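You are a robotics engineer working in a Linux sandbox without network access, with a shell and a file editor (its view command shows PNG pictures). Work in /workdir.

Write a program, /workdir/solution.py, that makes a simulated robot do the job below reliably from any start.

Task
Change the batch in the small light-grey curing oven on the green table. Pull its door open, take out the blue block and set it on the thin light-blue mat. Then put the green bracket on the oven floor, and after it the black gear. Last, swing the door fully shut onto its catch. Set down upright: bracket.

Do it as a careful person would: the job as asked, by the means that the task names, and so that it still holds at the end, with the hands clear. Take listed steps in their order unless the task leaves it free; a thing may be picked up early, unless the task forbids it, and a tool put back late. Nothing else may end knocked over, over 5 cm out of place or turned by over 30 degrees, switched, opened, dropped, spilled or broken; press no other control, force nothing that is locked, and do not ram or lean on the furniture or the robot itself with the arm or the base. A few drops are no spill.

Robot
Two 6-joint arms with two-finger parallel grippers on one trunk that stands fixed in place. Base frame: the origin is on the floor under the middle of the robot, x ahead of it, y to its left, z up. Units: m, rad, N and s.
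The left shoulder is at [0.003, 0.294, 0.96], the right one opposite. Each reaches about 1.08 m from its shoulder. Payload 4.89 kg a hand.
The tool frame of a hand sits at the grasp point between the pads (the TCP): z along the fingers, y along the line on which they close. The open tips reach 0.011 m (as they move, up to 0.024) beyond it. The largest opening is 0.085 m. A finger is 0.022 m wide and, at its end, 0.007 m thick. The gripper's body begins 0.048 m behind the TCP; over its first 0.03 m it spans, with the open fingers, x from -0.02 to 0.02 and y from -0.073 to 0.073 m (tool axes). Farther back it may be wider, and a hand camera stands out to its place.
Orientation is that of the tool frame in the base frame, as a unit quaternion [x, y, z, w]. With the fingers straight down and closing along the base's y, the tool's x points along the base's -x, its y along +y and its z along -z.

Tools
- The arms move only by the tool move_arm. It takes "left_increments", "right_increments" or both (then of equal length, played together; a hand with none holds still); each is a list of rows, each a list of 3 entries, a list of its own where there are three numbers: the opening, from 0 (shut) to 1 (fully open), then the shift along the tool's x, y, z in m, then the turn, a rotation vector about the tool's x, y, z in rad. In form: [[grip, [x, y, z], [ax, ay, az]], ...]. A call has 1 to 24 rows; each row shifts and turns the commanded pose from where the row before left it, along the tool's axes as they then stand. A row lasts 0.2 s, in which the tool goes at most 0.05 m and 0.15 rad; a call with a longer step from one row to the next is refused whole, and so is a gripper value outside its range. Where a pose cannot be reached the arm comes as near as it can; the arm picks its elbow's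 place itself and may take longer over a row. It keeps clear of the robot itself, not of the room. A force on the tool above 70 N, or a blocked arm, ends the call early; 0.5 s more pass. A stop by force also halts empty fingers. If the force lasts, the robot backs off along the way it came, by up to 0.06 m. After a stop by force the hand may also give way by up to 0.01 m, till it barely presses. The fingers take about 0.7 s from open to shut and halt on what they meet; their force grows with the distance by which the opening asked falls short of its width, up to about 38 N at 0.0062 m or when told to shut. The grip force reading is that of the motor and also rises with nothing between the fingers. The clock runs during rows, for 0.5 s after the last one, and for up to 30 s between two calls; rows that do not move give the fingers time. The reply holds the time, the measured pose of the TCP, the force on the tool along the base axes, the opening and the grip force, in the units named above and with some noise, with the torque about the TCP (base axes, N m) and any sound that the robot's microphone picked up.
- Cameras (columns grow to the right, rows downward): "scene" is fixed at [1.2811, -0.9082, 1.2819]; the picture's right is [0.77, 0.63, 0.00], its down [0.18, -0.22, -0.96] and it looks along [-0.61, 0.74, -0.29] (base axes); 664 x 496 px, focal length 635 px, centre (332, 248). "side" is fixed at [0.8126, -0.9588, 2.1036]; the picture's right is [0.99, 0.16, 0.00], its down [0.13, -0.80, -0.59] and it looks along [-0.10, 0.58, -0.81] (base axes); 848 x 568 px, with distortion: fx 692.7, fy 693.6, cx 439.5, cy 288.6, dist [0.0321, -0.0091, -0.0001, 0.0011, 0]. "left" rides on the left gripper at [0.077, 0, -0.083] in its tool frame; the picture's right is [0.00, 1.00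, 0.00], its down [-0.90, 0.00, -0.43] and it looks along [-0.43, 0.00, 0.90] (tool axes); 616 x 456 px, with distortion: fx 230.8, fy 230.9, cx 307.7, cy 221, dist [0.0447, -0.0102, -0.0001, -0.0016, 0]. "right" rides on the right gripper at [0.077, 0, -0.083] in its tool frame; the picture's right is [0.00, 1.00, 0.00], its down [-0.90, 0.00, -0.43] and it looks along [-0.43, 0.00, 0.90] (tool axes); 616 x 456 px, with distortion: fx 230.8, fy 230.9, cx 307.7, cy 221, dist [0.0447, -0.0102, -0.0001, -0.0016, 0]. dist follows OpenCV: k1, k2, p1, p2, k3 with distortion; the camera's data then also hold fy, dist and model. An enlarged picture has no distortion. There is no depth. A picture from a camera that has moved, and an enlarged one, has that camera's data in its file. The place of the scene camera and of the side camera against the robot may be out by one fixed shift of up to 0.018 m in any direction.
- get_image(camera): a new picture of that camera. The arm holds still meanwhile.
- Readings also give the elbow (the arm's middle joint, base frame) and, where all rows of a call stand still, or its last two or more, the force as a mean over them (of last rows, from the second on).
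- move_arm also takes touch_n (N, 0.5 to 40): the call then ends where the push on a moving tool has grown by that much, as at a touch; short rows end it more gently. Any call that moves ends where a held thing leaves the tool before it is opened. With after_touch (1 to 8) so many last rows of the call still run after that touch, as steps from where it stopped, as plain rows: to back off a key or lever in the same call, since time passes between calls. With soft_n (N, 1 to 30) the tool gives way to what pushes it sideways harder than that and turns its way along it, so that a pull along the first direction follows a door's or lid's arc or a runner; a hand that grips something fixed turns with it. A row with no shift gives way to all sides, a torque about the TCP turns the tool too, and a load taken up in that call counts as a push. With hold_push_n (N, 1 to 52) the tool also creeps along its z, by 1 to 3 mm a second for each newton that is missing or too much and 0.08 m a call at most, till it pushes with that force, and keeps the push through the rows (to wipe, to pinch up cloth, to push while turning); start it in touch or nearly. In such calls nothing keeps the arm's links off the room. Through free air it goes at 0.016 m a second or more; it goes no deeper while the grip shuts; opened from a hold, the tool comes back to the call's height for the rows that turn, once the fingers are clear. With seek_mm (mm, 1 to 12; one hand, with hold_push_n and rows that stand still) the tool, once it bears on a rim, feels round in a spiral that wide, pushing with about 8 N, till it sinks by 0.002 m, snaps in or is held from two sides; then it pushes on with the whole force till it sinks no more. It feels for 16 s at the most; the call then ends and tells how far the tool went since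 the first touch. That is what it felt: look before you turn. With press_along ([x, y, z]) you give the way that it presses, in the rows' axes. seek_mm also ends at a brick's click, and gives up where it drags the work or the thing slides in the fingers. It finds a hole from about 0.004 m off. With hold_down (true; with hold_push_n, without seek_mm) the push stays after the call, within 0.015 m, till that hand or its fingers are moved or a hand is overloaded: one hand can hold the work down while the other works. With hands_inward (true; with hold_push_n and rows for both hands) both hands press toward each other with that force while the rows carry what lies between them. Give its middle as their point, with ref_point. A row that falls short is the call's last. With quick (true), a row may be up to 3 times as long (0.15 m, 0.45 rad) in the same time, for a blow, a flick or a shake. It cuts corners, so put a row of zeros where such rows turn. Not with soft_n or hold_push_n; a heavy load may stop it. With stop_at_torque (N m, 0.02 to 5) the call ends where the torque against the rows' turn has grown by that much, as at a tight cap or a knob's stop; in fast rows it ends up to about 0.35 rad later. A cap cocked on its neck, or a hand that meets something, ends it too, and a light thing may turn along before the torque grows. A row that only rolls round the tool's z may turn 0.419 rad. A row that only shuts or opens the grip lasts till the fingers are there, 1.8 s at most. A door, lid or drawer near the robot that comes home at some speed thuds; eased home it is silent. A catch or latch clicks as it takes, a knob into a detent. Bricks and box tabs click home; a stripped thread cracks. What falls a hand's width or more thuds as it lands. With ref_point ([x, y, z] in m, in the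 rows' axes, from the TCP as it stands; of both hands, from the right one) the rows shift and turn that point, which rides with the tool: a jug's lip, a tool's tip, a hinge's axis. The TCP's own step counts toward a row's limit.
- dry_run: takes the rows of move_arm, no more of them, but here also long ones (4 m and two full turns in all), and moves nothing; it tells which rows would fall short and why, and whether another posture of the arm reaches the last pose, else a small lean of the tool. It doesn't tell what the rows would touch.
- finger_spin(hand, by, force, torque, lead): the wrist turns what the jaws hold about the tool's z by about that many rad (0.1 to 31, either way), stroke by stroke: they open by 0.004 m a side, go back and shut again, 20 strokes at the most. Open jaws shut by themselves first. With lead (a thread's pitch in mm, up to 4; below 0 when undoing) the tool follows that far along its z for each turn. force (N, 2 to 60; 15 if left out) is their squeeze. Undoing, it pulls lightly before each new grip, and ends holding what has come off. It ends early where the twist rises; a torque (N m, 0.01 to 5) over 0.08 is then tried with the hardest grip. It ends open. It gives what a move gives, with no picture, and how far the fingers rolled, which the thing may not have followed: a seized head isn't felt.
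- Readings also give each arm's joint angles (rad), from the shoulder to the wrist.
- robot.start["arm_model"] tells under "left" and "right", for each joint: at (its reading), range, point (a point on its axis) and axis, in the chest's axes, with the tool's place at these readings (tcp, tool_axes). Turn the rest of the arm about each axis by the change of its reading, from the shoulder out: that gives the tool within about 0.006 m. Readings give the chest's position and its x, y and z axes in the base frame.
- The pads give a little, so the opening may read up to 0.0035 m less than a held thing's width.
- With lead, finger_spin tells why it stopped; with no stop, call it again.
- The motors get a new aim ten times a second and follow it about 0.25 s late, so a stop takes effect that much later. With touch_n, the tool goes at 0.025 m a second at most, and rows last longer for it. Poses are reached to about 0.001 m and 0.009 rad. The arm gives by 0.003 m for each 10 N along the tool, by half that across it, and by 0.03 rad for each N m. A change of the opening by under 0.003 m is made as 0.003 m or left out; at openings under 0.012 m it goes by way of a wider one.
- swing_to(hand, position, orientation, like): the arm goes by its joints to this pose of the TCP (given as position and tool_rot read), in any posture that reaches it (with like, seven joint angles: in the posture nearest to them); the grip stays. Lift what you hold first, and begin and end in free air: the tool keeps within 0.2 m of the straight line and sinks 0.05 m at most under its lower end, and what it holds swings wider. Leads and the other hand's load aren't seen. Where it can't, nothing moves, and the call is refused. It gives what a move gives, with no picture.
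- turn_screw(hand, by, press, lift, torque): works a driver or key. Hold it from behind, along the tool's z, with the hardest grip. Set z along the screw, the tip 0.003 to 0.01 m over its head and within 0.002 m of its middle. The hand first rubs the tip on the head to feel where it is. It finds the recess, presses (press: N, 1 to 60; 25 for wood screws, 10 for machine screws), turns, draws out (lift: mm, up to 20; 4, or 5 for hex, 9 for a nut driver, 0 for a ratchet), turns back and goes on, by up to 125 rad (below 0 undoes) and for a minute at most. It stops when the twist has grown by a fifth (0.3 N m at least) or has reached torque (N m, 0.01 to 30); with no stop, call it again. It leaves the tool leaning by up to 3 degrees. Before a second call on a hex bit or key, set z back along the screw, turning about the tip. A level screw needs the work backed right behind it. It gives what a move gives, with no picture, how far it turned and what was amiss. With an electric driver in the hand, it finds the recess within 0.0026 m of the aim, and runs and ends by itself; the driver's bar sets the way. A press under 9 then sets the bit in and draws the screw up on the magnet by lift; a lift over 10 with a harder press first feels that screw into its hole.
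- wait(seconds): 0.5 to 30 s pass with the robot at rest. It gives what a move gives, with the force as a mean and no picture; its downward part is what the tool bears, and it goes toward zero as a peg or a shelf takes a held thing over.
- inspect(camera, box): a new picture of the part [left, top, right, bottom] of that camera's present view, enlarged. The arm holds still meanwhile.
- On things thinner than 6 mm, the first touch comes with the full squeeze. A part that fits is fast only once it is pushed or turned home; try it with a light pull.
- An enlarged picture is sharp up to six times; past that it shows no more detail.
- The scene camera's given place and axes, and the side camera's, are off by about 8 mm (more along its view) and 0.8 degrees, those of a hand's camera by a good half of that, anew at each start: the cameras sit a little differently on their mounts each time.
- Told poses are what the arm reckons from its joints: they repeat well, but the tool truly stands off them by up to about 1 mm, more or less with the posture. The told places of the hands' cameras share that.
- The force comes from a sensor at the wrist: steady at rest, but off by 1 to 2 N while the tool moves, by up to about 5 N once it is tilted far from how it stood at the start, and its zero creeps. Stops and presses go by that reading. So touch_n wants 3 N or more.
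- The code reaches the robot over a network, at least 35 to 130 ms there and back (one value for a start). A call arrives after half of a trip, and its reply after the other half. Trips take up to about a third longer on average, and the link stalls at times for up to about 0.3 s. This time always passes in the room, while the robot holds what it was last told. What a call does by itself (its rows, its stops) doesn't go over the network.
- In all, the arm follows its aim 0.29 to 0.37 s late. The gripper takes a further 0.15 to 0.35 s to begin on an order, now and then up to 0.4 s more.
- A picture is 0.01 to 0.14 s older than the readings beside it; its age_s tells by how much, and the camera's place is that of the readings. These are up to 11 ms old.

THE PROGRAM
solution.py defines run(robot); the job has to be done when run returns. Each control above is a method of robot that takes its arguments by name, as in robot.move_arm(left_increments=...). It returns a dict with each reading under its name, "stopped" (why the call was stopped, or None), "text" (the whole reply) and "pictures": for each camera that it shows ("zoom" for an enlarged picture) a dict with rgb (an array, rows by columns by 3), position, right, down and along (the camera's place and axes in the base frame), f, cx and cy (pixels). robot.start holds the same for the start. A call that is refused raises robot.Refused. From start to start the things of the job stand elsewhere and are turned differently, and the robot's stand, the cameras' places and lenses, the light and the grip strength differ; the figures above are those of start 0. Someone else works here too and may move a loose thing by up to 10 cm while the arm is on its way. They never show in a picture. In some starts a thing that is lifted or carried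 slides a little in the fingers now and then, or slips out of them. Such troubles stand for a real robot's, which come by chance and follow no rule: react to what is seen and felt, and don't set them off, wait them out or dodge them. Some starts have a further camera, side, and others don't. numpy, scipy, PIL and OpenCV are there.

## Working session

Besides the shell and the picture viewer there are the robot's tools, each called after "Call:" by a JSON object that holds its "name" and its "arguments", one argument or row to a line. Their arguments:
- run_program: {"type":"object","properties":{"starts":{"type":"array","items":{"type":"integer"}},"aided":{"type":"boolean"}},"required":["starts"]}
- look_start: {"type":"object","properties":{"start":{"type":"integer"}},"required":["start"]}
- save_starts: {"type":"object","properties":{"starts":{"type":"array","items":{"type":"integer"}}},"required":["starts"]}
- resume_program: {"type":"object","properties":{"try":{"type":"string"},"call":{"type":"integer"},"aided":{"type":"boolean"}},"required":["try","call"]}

Start 0 reads:
clock: 0.0
left_position: [0.3635, 0.1365, 1.2815]
left_tool_rot: [0.0, 1.0, 0.0, 0.001]
left_ft_force: [0.0, 0.0, 0.0]
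left_wrist_torque: [0.0, 0.0, 0.0]
left_grip_width: 0.0852
left_grasp_force: 0.0
left_joint angles: [0.422, -0.169, 0.0, 1.363, 1.196, 1.573, 0.422]
left_elbow: [-0.0079, 0.4428, 1.3789]
right_position: [0.3511, -0.1649, 1.2798]
right_tool_rot: [0.0, 1.0, 0.0, 0.0]
right_ft_force: [0.0, 0.0, 0.0]
right_wrist_torque: [0.0, 0.0, 0.0]
right_grip_width: 0.0852
right_grasp_force: 0.1
right_joint angles: [0.365, -0.236, 0.0, 1.417, 1.182, 1.571, 0.365]
right_elbow: [-0.035, -0.4489, 1.3729]
chest position: [-0.0002, -0.0001, 0.96]
chest axes: [[1.0, -0.0002, 0.0], [0.0002, 1.0, 0.0], [0.0, 0.0, 1.0]]
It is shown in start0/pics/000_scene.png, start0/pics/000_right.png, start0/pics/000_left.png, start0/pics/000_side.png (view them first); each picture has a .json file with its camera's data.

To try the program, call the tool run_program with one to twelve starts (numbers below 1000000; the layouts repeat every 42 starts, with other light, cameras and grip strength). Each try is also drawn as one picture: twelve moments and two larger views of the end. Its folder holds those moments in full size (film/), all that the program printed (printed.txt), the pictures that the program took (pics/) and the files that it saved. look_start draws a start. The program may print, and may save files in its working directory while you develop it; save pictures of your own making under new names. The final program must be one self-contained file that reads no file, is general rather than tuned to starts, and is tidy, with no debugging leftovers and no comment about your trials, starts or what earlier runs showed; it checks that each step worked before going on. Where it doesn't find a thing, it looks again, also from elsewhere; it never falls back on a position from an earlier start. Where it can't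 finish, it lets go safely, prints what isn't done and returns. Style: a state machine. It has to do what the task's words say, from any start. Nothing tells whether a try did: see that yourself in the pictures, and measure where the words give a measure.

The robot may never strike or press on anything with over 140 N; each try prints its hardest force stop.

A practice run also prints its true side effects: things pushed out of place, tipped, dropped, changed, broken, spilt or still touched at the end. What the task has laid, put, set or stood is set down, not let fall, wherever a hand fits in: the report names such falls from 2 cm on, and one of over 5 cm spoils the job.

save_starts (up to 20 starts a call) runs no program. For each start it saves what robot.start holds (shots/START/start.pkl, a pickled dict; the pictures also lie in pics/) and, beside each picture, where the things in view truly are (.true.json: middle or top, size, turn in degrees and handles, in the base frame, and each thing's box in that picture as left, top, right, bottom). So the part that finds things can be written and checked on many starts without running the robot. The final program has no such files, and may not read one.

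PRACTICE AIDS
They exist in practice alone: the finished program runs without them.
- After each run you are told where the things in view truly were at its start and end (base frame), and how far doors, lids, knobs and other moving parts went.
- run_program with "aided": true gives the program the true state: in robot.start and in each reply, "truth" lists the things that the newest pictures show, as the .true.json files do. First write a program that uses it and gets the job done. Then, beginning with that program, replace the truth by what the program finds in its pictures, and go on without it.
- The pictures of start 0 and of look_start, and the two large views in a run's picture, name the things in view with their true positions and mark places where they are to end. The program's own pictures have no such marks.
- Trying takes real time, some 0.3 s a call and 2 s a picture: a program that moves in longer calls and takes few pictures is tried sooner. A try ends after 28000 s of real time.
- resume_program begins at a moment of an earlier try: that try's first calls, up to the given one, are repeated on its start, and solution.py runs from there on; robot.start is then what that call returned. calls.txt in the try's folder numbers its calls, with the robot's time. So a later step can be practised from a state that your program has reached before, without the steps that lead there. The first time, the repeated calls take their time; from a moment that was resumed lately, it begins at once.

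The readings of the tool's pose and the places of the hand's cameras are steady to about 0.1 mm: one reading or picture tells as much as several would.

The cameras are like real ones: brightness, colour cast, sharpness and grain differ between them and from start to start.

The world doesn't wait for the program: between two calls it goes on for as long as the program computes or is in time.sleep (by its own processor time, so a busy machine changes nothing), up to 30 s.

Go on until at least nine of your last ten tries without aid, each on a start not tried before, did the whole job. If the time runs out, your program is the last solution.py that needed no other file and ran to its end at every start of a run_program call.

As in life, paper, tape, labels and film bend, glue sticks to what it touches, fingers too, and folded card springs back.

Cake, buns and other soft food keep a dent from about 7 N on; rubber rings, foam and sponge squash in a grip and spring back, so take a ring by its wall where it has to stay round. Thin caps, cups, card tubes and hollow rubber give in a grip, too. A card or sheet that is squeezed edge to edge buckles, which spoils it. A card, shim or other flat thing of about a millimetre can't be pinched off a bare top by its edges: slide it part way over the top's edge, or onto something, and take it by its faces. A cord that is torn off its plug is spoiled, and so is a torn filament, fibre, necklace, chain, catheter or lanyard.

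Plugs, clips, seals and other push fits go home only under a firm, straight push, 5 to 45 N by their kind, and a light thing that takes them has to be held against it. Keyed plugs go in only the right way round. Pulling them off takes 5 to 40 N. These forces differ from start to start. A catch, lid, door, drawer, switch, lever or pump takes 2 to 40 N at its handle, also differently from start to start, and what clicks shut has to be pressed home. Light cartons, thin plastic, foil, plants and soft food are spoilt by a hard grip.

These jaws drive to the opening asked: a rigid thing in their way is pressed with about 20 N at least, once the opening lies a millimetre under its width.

```bash
cd /workdir; ls -laR . | head -50; cat start0/pics/*.json; nproc; free -g; python3 -c "import cv2, scipy, numpy; print(cv2.__version__, scipy.__version__, numpy.__version__)"; pip list 2>/dev/null
```

```text
.:
total 16
drwxr-xr-x  4 agent agent 4096 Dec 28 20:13 .
drwxr-xr-x 22 root  root  4096 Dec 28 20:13 ..
drwxr-xr-x  2 agent agent 4096 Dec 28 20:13 pics
drwxr-xr-x  3 agent agent 4096 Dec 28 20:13 start0

./pics:
total 8
drwxr-xr-x 2 agent agent 4096 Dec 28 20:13 .
drwxr-xr-x 4 agent agent 4096 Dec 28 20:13 ..

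./start0:
total 12
drwxr-xr-x 3 agent agent 4096 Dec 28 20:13 .
drwxr-xr-x 4 agent agent 4096 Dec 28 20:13 ..
drwxr-xr-x 2 agent agent 4096 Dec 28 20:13 pics

./start0/pics:
total 2076
drwxr-xr-x 2 agent agent   4096 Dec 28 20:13 .
drwxr-xr-x 3 agent agent   4096 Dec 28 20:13 ..
-rw-r--r-- 1 agent agent    276 Jan  1  1970 000_left.json
-rw-r--r-- 1 agent agent 347553 Jan  1  1970 000_left.png
-rw-r--r-- 1 agent agent    276 Jan  1  1970 000_right.json
-rw-r--r-- 1 agent agent 380931 Jan  1  1970 000_right.png
-rw-r--r-- 1 agent agent    197 Jan  1  1970 000_scene.json
-rw-r--r-- 1 agent agent 540753 Jan  1  1970 000_scene.png
-rw-r--r-- 1 agent agent    276 Jan  1  1970 000_side.json
-rw-r--r-- 1 agent agent 821815 Jan  1  1970 000_side.png
{"position": [0.2869, 0.1366, 1.3648], "right": [0.0034, 1.0, 0.0009], "down": [0.9019, -0.0034, 0.4319], "along": [0.4319, -0.0007, -0.9019], "f": 230.8, "cx": 307.7, "cy": 221.0, "fy": 230.9, "dist": [0.0447, -0.0102, -0.0001, -0.0016, 0], "model": "radial", "age_s": 0.028}{"position": [0.2748, -0.1657, 1.3629], "right": [0.0025, 1.0, 0.0013], "down": [0.9026, -0.0028, 0.4305], "along": [0.4305, 0.0001, -0.9026], "f": 230.8, "cx": 307.7, "cy": 221.0, "fy": 230.9, "dist": [0.0447, -0.0102, -0.0001, -0.0016, 0], "model": "radial", "age_s": 0.018}{"position": [1.2811, -0.9082, 1.2819], "right": [0.7728, 0.6346, 0.0], "down": [0.1841, -0.2242, -0.957], "along": [-0.6073, 0.7396, -0.2901], "f": 635.4, "cx": 332.0, "cy": 248.0, "age_s": 0.073}{"position": [0.8126, -0.9588, 2.1036], "right": [0.9866, 0.163, 0.0], "down": [0.1318, -0.7978, -0.5883], "along": [-0.0959, 0.5804, -0.8087], "f": 692.7, "cx": 439.5, "cy": 288.6, "fy": 693.6, "dist": [0.0321, -0.0091, -0.0001, 0.0011, 0], "model": "radial", "age_s": 0.114}2
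               total        used        free      shared  buff/cache   available
Mem:               3           0           3           0           0           3
Swap:              0           0           0
4.12.0 1.16.1 2.3.5
```

View /workdir/start0/pics/000_scene.png

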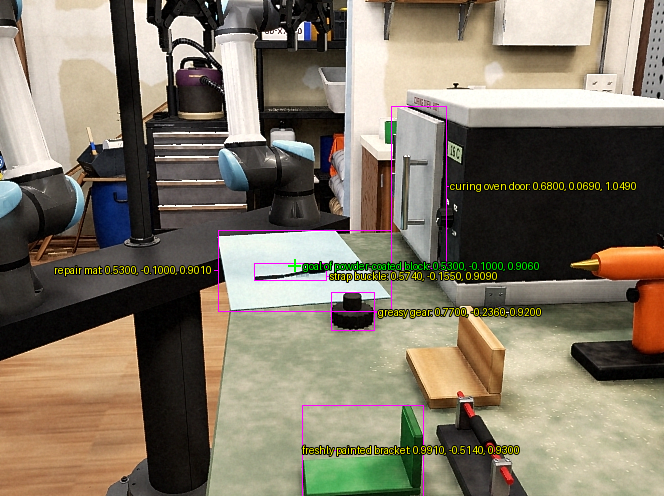

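View /workdir/start0/pics/000_right.png

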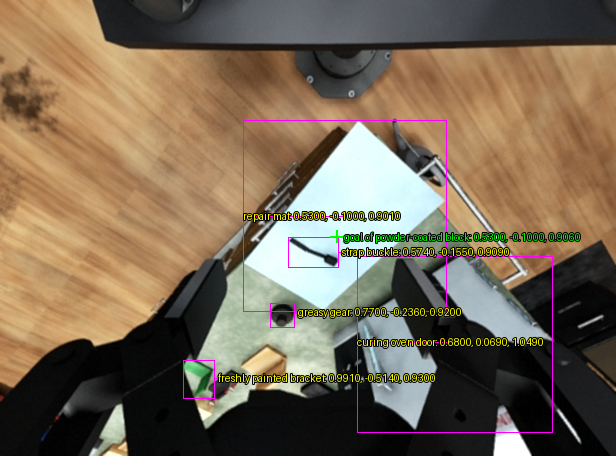

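View /workdir/start0/pics/000_left.png

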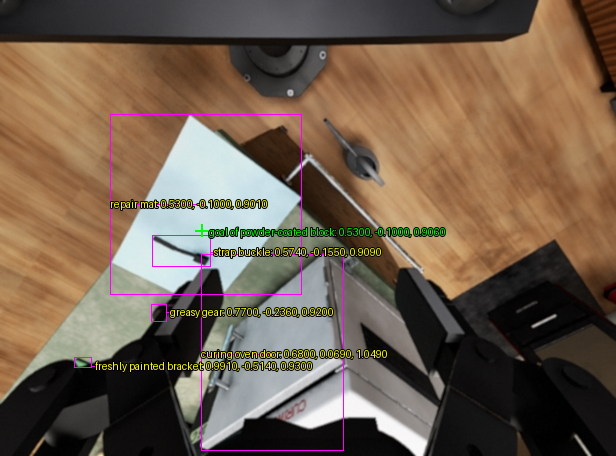

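View /workdir/start0/pics/000_side.png

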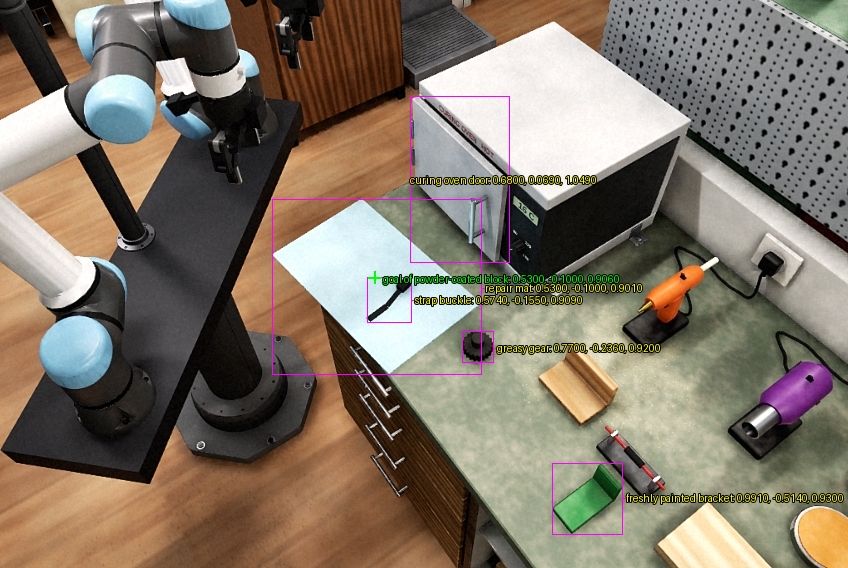

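Call:
{"name": "save_starts", "arguments": {
  "starts": [0,1,2,3,4,5,6,7,8,9,10,11,12,13,14,15,16,17,18,19]
}}

```text
shots/0: start.pkl, pics/000_scene.true.json, pics/000_right.true.json, pics/000_left.true.json, pics/000_side.true.json
shots/1: start.pkl, pics/000_scene.true.json, pics/000_right.true.json, pics/000_left.true.json, pics/000_side.true.json
shots/2: start.pkl, pics/000_scene.true.json, pics/000_right.true.json, pics/000_left.true.json, pics/000_side.true.json
shots/3: start.pkl, pics/000_scene.true.json, pics/000_right.true.json, pics/000_left.true.json, pics/000_side.true.json
shots/4: start.pkl, pics/000_scene.true.json, pics/000_right.true.json, pics/000_left.true.json, pics/000_side.true.json
shots/5: start.pkl, pics/000_scene.true.json, pics/000_right.true.json, pics/000_left.true.json, pics/000_side.true.json
shots/6: start.pkl, pics/000_scene.true.json, pics/000_right.true.json, pics/000_left.true.json, pics/000_side.true.json
shots/7: start.pkl, pics/000_scene.true.json, pics/000_right.true.json, pics/000_left.true.json, pics/000_side.true.json
shots/8: start.pkl, pics/000_scene.true.json, pics/000_right.true.json, pics/000_left.true.json, pics/000_side.true.json
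shots/9: start.pkl, pics/000_scene.true.json, pics/000_right.true.json, pics/000_left.true.json, pics/000_side.true.json
shots/10: start.pkl, pics/000_scene.true.json, pics/000_right.true.json, pics/000_left.true.json, pics/000_side.true.json
shots/11: start.pkl, pics/000_scene.true.json, pics/000_right.true.json, pics/000_left.true.json, pics/000_side.true.json
shots/12: start.pkl, pics/000_scene.true.json, pics/000_right.true.json, pics/000_left.true.json
shots/13: start.pkl, pics/000_scene.true.json, pics/000_right.true.json, pics/000_left.true.json, pics/000_side.true.json
shots/14: start.pkl, pics/000_scene.true.json, pics/000_right.true.json, pics/000_left.true.json, pics/000_side.true.json
shots/15: start.pkl, pics/000_scene.true.json, pics/000_right.true.json, pics/000_left.true.json
shots/16: start.pkl, pics/000_scene.true.json, pics/000_right.true.json, pics/000_left.true.json, pics/000_side.true.json
shots/17: start.pkl, pics/000_scene.true.json, pics/000_right.true.json, pics/000_left.true.json, pics/000_side.true.json
shots/18: start.pkl, pics/000_scene.true.json, pics/000_right.true.json, pics/000_left.true.json, pics/000_side.true.json
shots/19: start.pkl, pics/000_scene.true.json, pics/000_right.true.json, pics/000_left.true.json, pics/000_side.true.json
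```

```bash
cd /workdir; ls -R shots | head -40; cat shots/0/pics/*.true.json
```

```text
shots:
0
1
10
11
12
13
14
15
16
17
18
19
2
3
4
5
6
7
8
9

shots/0:
pics
start.pkl

shots/0/pics:
000_left.json
000_left.png
000_left.true.json
000_right.json
000_right.png
000_right.true.json
000_scene.json
000_scene.png
000_scene.true.json
000_side.json
000_side.png
000_side.true.json

{"time_s": 0.0, "things": [{"name": "curing oven door", "centre": [0.68, 0.069, 1.049], "handles": [[0.725, -0.036, 1.049]], "moves": "turns", "axis": [0.0, 0.0, -1.0], "pivot": [0.567, 0.168, 0.93], "now": 0.0, "shut_open": [0.0, 105.0], "box": [201, 254, 343, 450]}, {"name": "repair mat", "centre": [0.53, -0.1, 0.901], "size": [0.25, 0.4, 0.003], "yaw": -128.0, "tilt": 0, "foot_top_z": [0.9, 0.903], "box": [110, 114, 301, 294]}, {"name": "freshly painted bracket", "centre": [0.991, -0.514, 0.93], "size": [0.1, 0.05, 0.06], "yaw": -135.0, "tilt": 0, "foot_top_z": [0.9, 0.96], "box": [74, 357, 91, 367]}, {"name": "greasy gear", "centre": [0.77, -0.236, 0.92], "size": [0.059, 0.059, 0.04], "yaw": -39.0, "tilt": 0, "foot_top_z": [0.9, 0.94], "box": [151, 304, 166, 321]}, {"name": "strap buckle", "centre": [0.574, -0.155, 0.909], "size": [0.126, 0.023, 0.013], "yaw": -120.0, "tilt": 0, "foot_top_z": [0.903, 0.916], "box": [152, 235, 210, 266]}]}{"time_s": 0.0, "things": [{"name": "curing oven door", "centre": [0.68, 0.069, 1.049], "handles": [[0.725, -0.036, 1.049]], "moves": "turns", "axis": [0.0, 0.0, -1.0], "pivot": [0.567, 0.168, 0.93], "now": 0.0, "shut_open": [0.0, 105.0], "box": [357, 256, 552, 432]}, {"name": "repair mat", "centre": [0.53, -0.1, 0.901], "size": [0.25, 0.4, 0.003], "yaw": -128.0, "tilt": 0, "foot_top_z": [0.9, 0.903], "box": [243, 120, 446, 311]}, {"name": "freshly painted bracket",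 "centre": [0.991, -0.514, 0.93], "size": [0.1, 0.05, 0.06], "yaw": -135.0, "tilt": 0, "foot_top_z": [0.9, 0.96], "box": [183, 360, 214, 398]}, {"name": "greasy gear", "centre": [0.77, -0.236, 0.92], "size": [0.059, 0.059, 0.04], "yaw": -39.0, "tilt": 0, "foot_top_z": [0.9, 0.94], "box": [270, 303, 294, 327]}, {"name": "strap buckle", "centre": [0.574, -0.155, 0.909], "size": [0.126, 0.023, 0.013], "yaw": -120.0, "tilt": 0, "foot_top_z": [0.903, 0.916], "box": [288, 237, 338, 267]}]}{"time_s": 0.0, "things": [{"name": "curing oven door", "centre": [0.68, 0.069, 1.049], "handles": [[0.725, -0.036, 1.049]], "moves": "turns", "axis": [0.0, 0.0, -1.0], "pivot": [0.567, 0.168, 0.93], "now": 0.0, "shut_open": [0.0, 105.0], "box": [391, 106, 446, 268]}, {"name": "repair mat", "centre": [0.53, -0.1, 0.901], "size": [0.25, 0.4, 0.003], "yaw": -128.0, "tilt": 0, "foot_top_z": [0.9, 0.903], "box": [218, 230, 391, 311]}, {"name": "freshly painted bracket", "centre": [0.991, -0.514, 0.93], "size": [0.1, 0.05, 0.06], "yaw": -135.0, "tilt": 0, "foot_top_z": [0.9, 0.96], "box": [302, 405, 423, 496]}, {"name": "greasy gear", "centre": [0.77, -0.236, 0.92], "size": [0.059, 0.059, 0.04], "yaw": -39.0, "tilt": 0, "foot_top_z": [0.9, 0.94], "box": [331, 292, 374, 330]}, {"name": "strap buckle", "centre": [0.574, -0.155, 0.909], "size": [0.126, 0.023, 0.013], "yaw": -120.0, "tilt": 0, "foot_top_z": [0.903, 0.916], "box": [254, 263, 326, 280]}]}{"time_s": 0.0, "things": [{"name": "curing oven door", "centre": [0.68, 0.069, 1.049], "handles": [[0.725, -0.036, 1.049]], "moves": "turns", "axis": [0.0, 0.0, -1.0], "pivot": [0.567, 0.168, 0.93], "now": 0.0, "shut_open": [0.0, 105.0], "box": [410, 96, 509, 262]}, {"name": "repair mat", "centre": [0.53, -0.1, 0.901], "size": [0.25, 0.4, 0.003], "yaw":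 -128.0, "tilt": 0, "foot_top_z": [0.9, 0.903], "box": [272, 199, 481, 374]}, {"name": "freshly painted bracket", "centre": [0.991, -0.514, 0.93], "size": [0.1, 0.05, 0.06], "yaw": -135.0, "tilt": 0, "foot_top_z": [0.9, 0.96], "box": [552, 463, 622, 534]}, {"name": "greasy gear", "centre": [0.77, -0.236, 0.92], "size": [0.059, 0.059, 0.04], "yaw": -39.0, "tilt": 0, "foot_top_z": [0.9, 0.94], "box": [462, 331, 493, 362]}, {"name": "strap buckle", "centre": [0.574, -0.155, 0.909], "size": [0.126, 0.023, 0.013], "yaw": -120.0, "tilt": 0, "foot_top_z": [0.903, 0.916], "box": [367, 277, 411, 322]}]}
```

Call:
{"name": "save_starts", "arguments": {
  "starts": [20,21,22,23,24,25,26,27,28,29,30,31,32,33,34,35,36,37,38,39]
}}

```text
shots/20: start.pkl, pics/000_scene.true.json, pics/000_right.true.json, pics/000_left.true.json, pics/000_side.true.json
shots/21: start.pkl, pics/000_scene.true.json, pics/000_right.true.json, pics/000_left.true.json, pics/000_side.true.json
shots/22: start.pkl, pics/000_scene.true.json, pics/000_right.true.json, pics/000_left.true.json, pics/000_side.true.json
shots/23: start.pkl, pics/000_scene.true.json, pics/000_right.true.json, pics/000_left.true.json
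shots/24: start.pkl, pics/000_scene.true.json, pics/000_right.true.json, pics/000_left.true.json, pics/000_side.true.json
shots/25: start.pkl, pics/000_scene.true.json, pics/000_right.true.json, pics/000_left.true.json, pics/000_side.true.json
shots/26: start.pkl, pics/000_scene.true.json, pics/000_right.true.json, pics/000_left.true.json, pics/000_side.true.json
shots/27: start.pkl, pics/000_scene.true.json, pics/000_right.true.json, pics/000_left.true.json, pics/000_side.true.json
shots/28: start.pkl, pics/000_scene.true.json, pics/000_right.true.json, pics/000_left.true.json, pics/000_side.true.json
shots/29: start.pkl, pics/000_scene.true.json, pics/000_right.true.json, pics/000_left.true.json, pics/000_side.true.json
shots/30: start.pkl, pics/000_scene.true.json, pics/000_right.true.json, pics/000_left.true.json, pics/000_side.true.json
shots/31: start.pkl, pics/000_scene.true.json, pics/000_right.true.json, pics/000_left.true.json, pics/000_side.true.json
shots/32: start.pkl, pics/000_scene.true.json, pics/000_right.true.json, pics/000_left.true.json, pics/000_side.true.json
shots/33: start.pkl, pics/000_scene.true.json, pics/000_right.true.json, pics/000_left.true.json, pics/000_side.true.json
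shots/34: start.pkl, pics/000_scene.true.json, pics/000_right.true.json, pics/000_left.true.json, pics/000_side.true.json
shots/35: start.pkl, pics/000_scene.true.json, pics/000_right.true.json, pics/000_left.true.json, pics/000_side.true.json
shots/36: start.pkl, pics/000_scene.true.json, pics/000_right.true.json, pics/000_left.true.json
shots/37: start.pkl, pics/000_scene.true.json, pics/000_right.true.json, pics/000_left.true.json, pics/000_side.true.json
shots/38: start.pkl, pics/000_scene.true.json, pics/000_right.true.json, pics/000_left.true.json, pics/000_side.true.json
shots/39: start.pkl, pics/000_scene.true.json, pics/000_right.true.json, pics/000_left.true.json, pics/000_side.true.json
```

```bash
cd /workdir; python3 -c "
import pickle,pprint
s=pickle.load(open('shots/0/start.pkl','rb'))
for k,v in s.items():
    if k=='pictures':
        for c,p in v.items(): print(c,{a:(b if a!='rgb' else b.shape) for a,b in p.items()})
    else: print(k, ':', v)
"
```

```text
stopped : None
text : clock: 0.0
left_position: [0.3635, 0.1365, 1.2815]
left_tool_rot: [0.0, 1.0, 0.0, 0.001]
left_ft_force: [0.0, 0.0, 0.0]
left_wrist_torque: [0.0, 0.0, 0.0]
left_grip_width: 0.0852
left_grasp_force: 0.0
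left_joint angles: [0.422, -0.169, 0.0, 1.363, 1.196, 1.573, 0.422]
left_elbow: [-0.0079, 0.4428, 1.3789]
right_position: [0.3511, -0.1649, 1.2798]
right_tool_rot: [0.0, 1.0, 0.0, 0.0]
right_ft_force: [0.0, 0.0, 0.0]
right_wrist_torque: [0.0, 0.0, 0.0]
right_grip_width: 0.0852
right_grasp_force: 0.1
right_joint angles: [0.365, -0.236, 0.0, 1.417, 1.182, 1.571, 0.365]
right_elbow: [-0.035, -0.4489, 1.3729]
chest position: [-0.0002, -0.0001, 0.96]
chest axes: [[1.0, -0.0002, 0.0], [0.0002, 1.0, 0.0], [0.0, 0.0, 1.0]]
clock : 0.0
left_position : [0.3635, 0.1365, 1.2815]
left_tool_rot : [0.0, 1.0, 0.0, 0.001]
left_ft_force : [0.0, 0.0, 0.0]
left_wrist_torque : [0.0, 0.0, 0.0]
left_grip_width : 0.0852
left_grasp_force : 0.0
left_joint angles : [0.422, -0.169, 0.0, 1.363, 1.196, 1.573, 0.422]
left_elbow : [-0.0079, 0.4428, 1.3789]
right_position : [0.3511, -0.1649, 1.2798]
right_tool_rot : [0.0, 1.0, 0.0, 0.0]
right_ft_force : [0.0, 0.0, 0.0]
right_wrist_torque : [0.0, 0.0, 0.0]
right_grip_width : 0.0852
right_grasp_force : 0.1
right_joint angles : [0.365, -0.236, 0.0, 1.417, 1.182, 1.571, 0.365]
right_elbow : [-0.035, -0.4489, 1.3729]
chest position : [-0.0002, -0.0001, 0.96]
chest axes : [[1.0, -0.0002, 0.0], [0.0002, 1.0, 0.0], [0.0, 0.0, 1.0]]
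scene {'position': array([ 1.2811, -0.9082,  1.2819]), 'right': array([0.7728, 0.6346, 0.    ]), 'down': array([ 0.1841, -0.2242, -0.957 ]), 'along': array([-0.6073,  0.7396, -0.2901]), 'f': 635.4, 'cx': 332.0, 'cy': 248.0, 'age_s': 0.073, 'rgb': (496, 664, 3)}
right {'position': array([ 0.2748, -0.1657,  1.3629]), 'right': array([0.0025, 1.    , 0.0013]), 'down': array([ 0.9026, -0.0028,  0.4305]), 'along': array([ 4.305e-01,  1.000e-04, -9.026e-01]), 'f': 230.8, 'cx': 307.7, 'cy': 221.0, 'fy': 230.9, 'dist': array([ 0.0447, -0.0102, -0.0001, -0.0016,  0.    ]), 'model': 'radial', 'age_s': 0.018, 'rgb': (456, 616, 3)}
left {'position': array([0.2869, 0.1366, 1.3648]), 'right': array([3.4e-03, 1.0e+00, 9.0e-04]), 'down': array([ 0.9019, -0.0034,  0.4319]), 'along': array([ 4.319e-01, -7.000e-04, -9.019e-01]), 'f': 230.8, 'cx': 307.7, 'cy': 221.0, 'fy': 230.9, 'dist': array([ 0.0447, -0.0102, -0.0001, -0.0016,  0.    ]), 'model': 'radial', 'age_s': 0.028, 'rgb': (456, 616, 3)}
side {'position': array([ 0.8126, -0.9588,  2.1036]), 'right': array([0.9866, 0.163 , 0.    ]), 'down': array([ 0.1318, -0.7978, -0.5883]), 'along': array([-0.0959,  0.5804, -0.8087]), 'f': 692.7, 'cx': 439.5, 'cy': 288.6, 'fy': 693.6, 'dist': array([ 0.0321, -0.0091, -0.0001,  0.0011,  0.    ]), 'model': 'radial', 'age_s': 0.114, 'rgb': (568, 848, 3)}
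arm_model : {'left': {'at': [0.42289, -0.1693, 0.0, 1.36293, 1.19468, 1.57167, 0.4222], 'range': [[-2.96706, 2.96706], [-1.65806, 1.95477], [0.0, 0.0], [0.03491, 2.86234], [-1.15192, 4.76475], [-2.96706, 2.96706], [-3.05433, 3.05433]], 'point': [[0.06, 0.42, 0.0], [0.0034, 0.2942, 0.0], [0.0034, 0.2942, 0.0], [-0.0081, 0.443, 0.4189], [0.3242, 0.2934, 0.5633], [0.2721, 0.1776, 0.5633], [0.3634, 0.1366, 0.4634]], 'axis': [[0.0, 0.0, -1.0], [0.4104, 0.9119, 0.0], [0.0, 0.0, 0.0], [0.4104, 0.9119, 0.0], [-0.4104, -0.9119, 0.0], [0.9119, -0.4104, 0.0011], [-0.0014, -0.0004, 1.0]], 'slides': [False, False, False, False, False, False, False], 'tcp': [0.3636, 0.1367, 0.3214], 'tool_axes': [[-1.0, 0.0006, -0.0014], [0.0006, 1.0, 0.0004], [0.0014, 0.0004, -1.0]]}, 'right': {'at': [0.36547, -0.23614, 0.0, 1.41791, 1.18176, 1.56992, 0.36565], 'range': [[-2.96706, 2.96706], [-1.65806, 1.95477], [0.0, 0.0], [0.03491, 2.86234], [-1.15192, 4.76475], [-2.96706, 2.96706], [-3.05433, 3.05433]], 'point': [[0.06, -0.42, 0.0], [0.0107, -0.2911, 0.0], [0.0107, -0.2911, 0.0], [-0.0354, -0.449, 0.4132], [0.3034, -0.3194, 0.5619], [0.258, -0.2007, 0.5619], [0.3514, -0.1649, 0.4619]], 'axis': [[0.0, 0.0, 1.0], [-0.3574, 0.9339, 0.0], [0.0, 0.0, 0.0], [-0.3574, 0.9339, 0.0], [0.3574, -0.9339, 0.0], [-0.9339, -0.3574, 0.0001], [-0.0004, 0.0007, -1.0]], 'slides': [False, False, False, False, False, False, False], 'tcp': [0.3513, -0.1648, 0.3198], 'tool_axes': [[-1.0, 0.0001, 0.0004], [0.0001, 1.0, 0.0007], [-0.0004, 0.0007, -1.0]]}}
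```

Call:
{"name": "save_starts", "arguments": {
  "starts": [40,41,42,43,44,45]
}}

```text
shots/40: start.pkl, pics/000_scene.true.json, pics/000_right.true.json, pics/000_left.true.json, pics/000_side.true.json
shots/41: start.pkl, pics/000_scene.true.json, pics/000_right.true.json, pics/000_left.true.json, pics/000_side.true.json
shots/42: start.pkl, pics/000_scene.true.json, pics/000_right.true.json, pics/000_left.true.json
shots/43: start.pkl, pics/000_scene.true.json, pics/000_right.true.json, pics/000_left.true.json, pics/000_side.true.json
shots/44: start.pkl, pics/000_scene.true.json, pics/000_right.true.json, pics/000_left.true.json, pics/000_side.true.json
shots/45: start.pkl, pics/000_scene.true.json, pics/000_right.true.json, pics/000_left.true.json, pics/000_side.true.json
```

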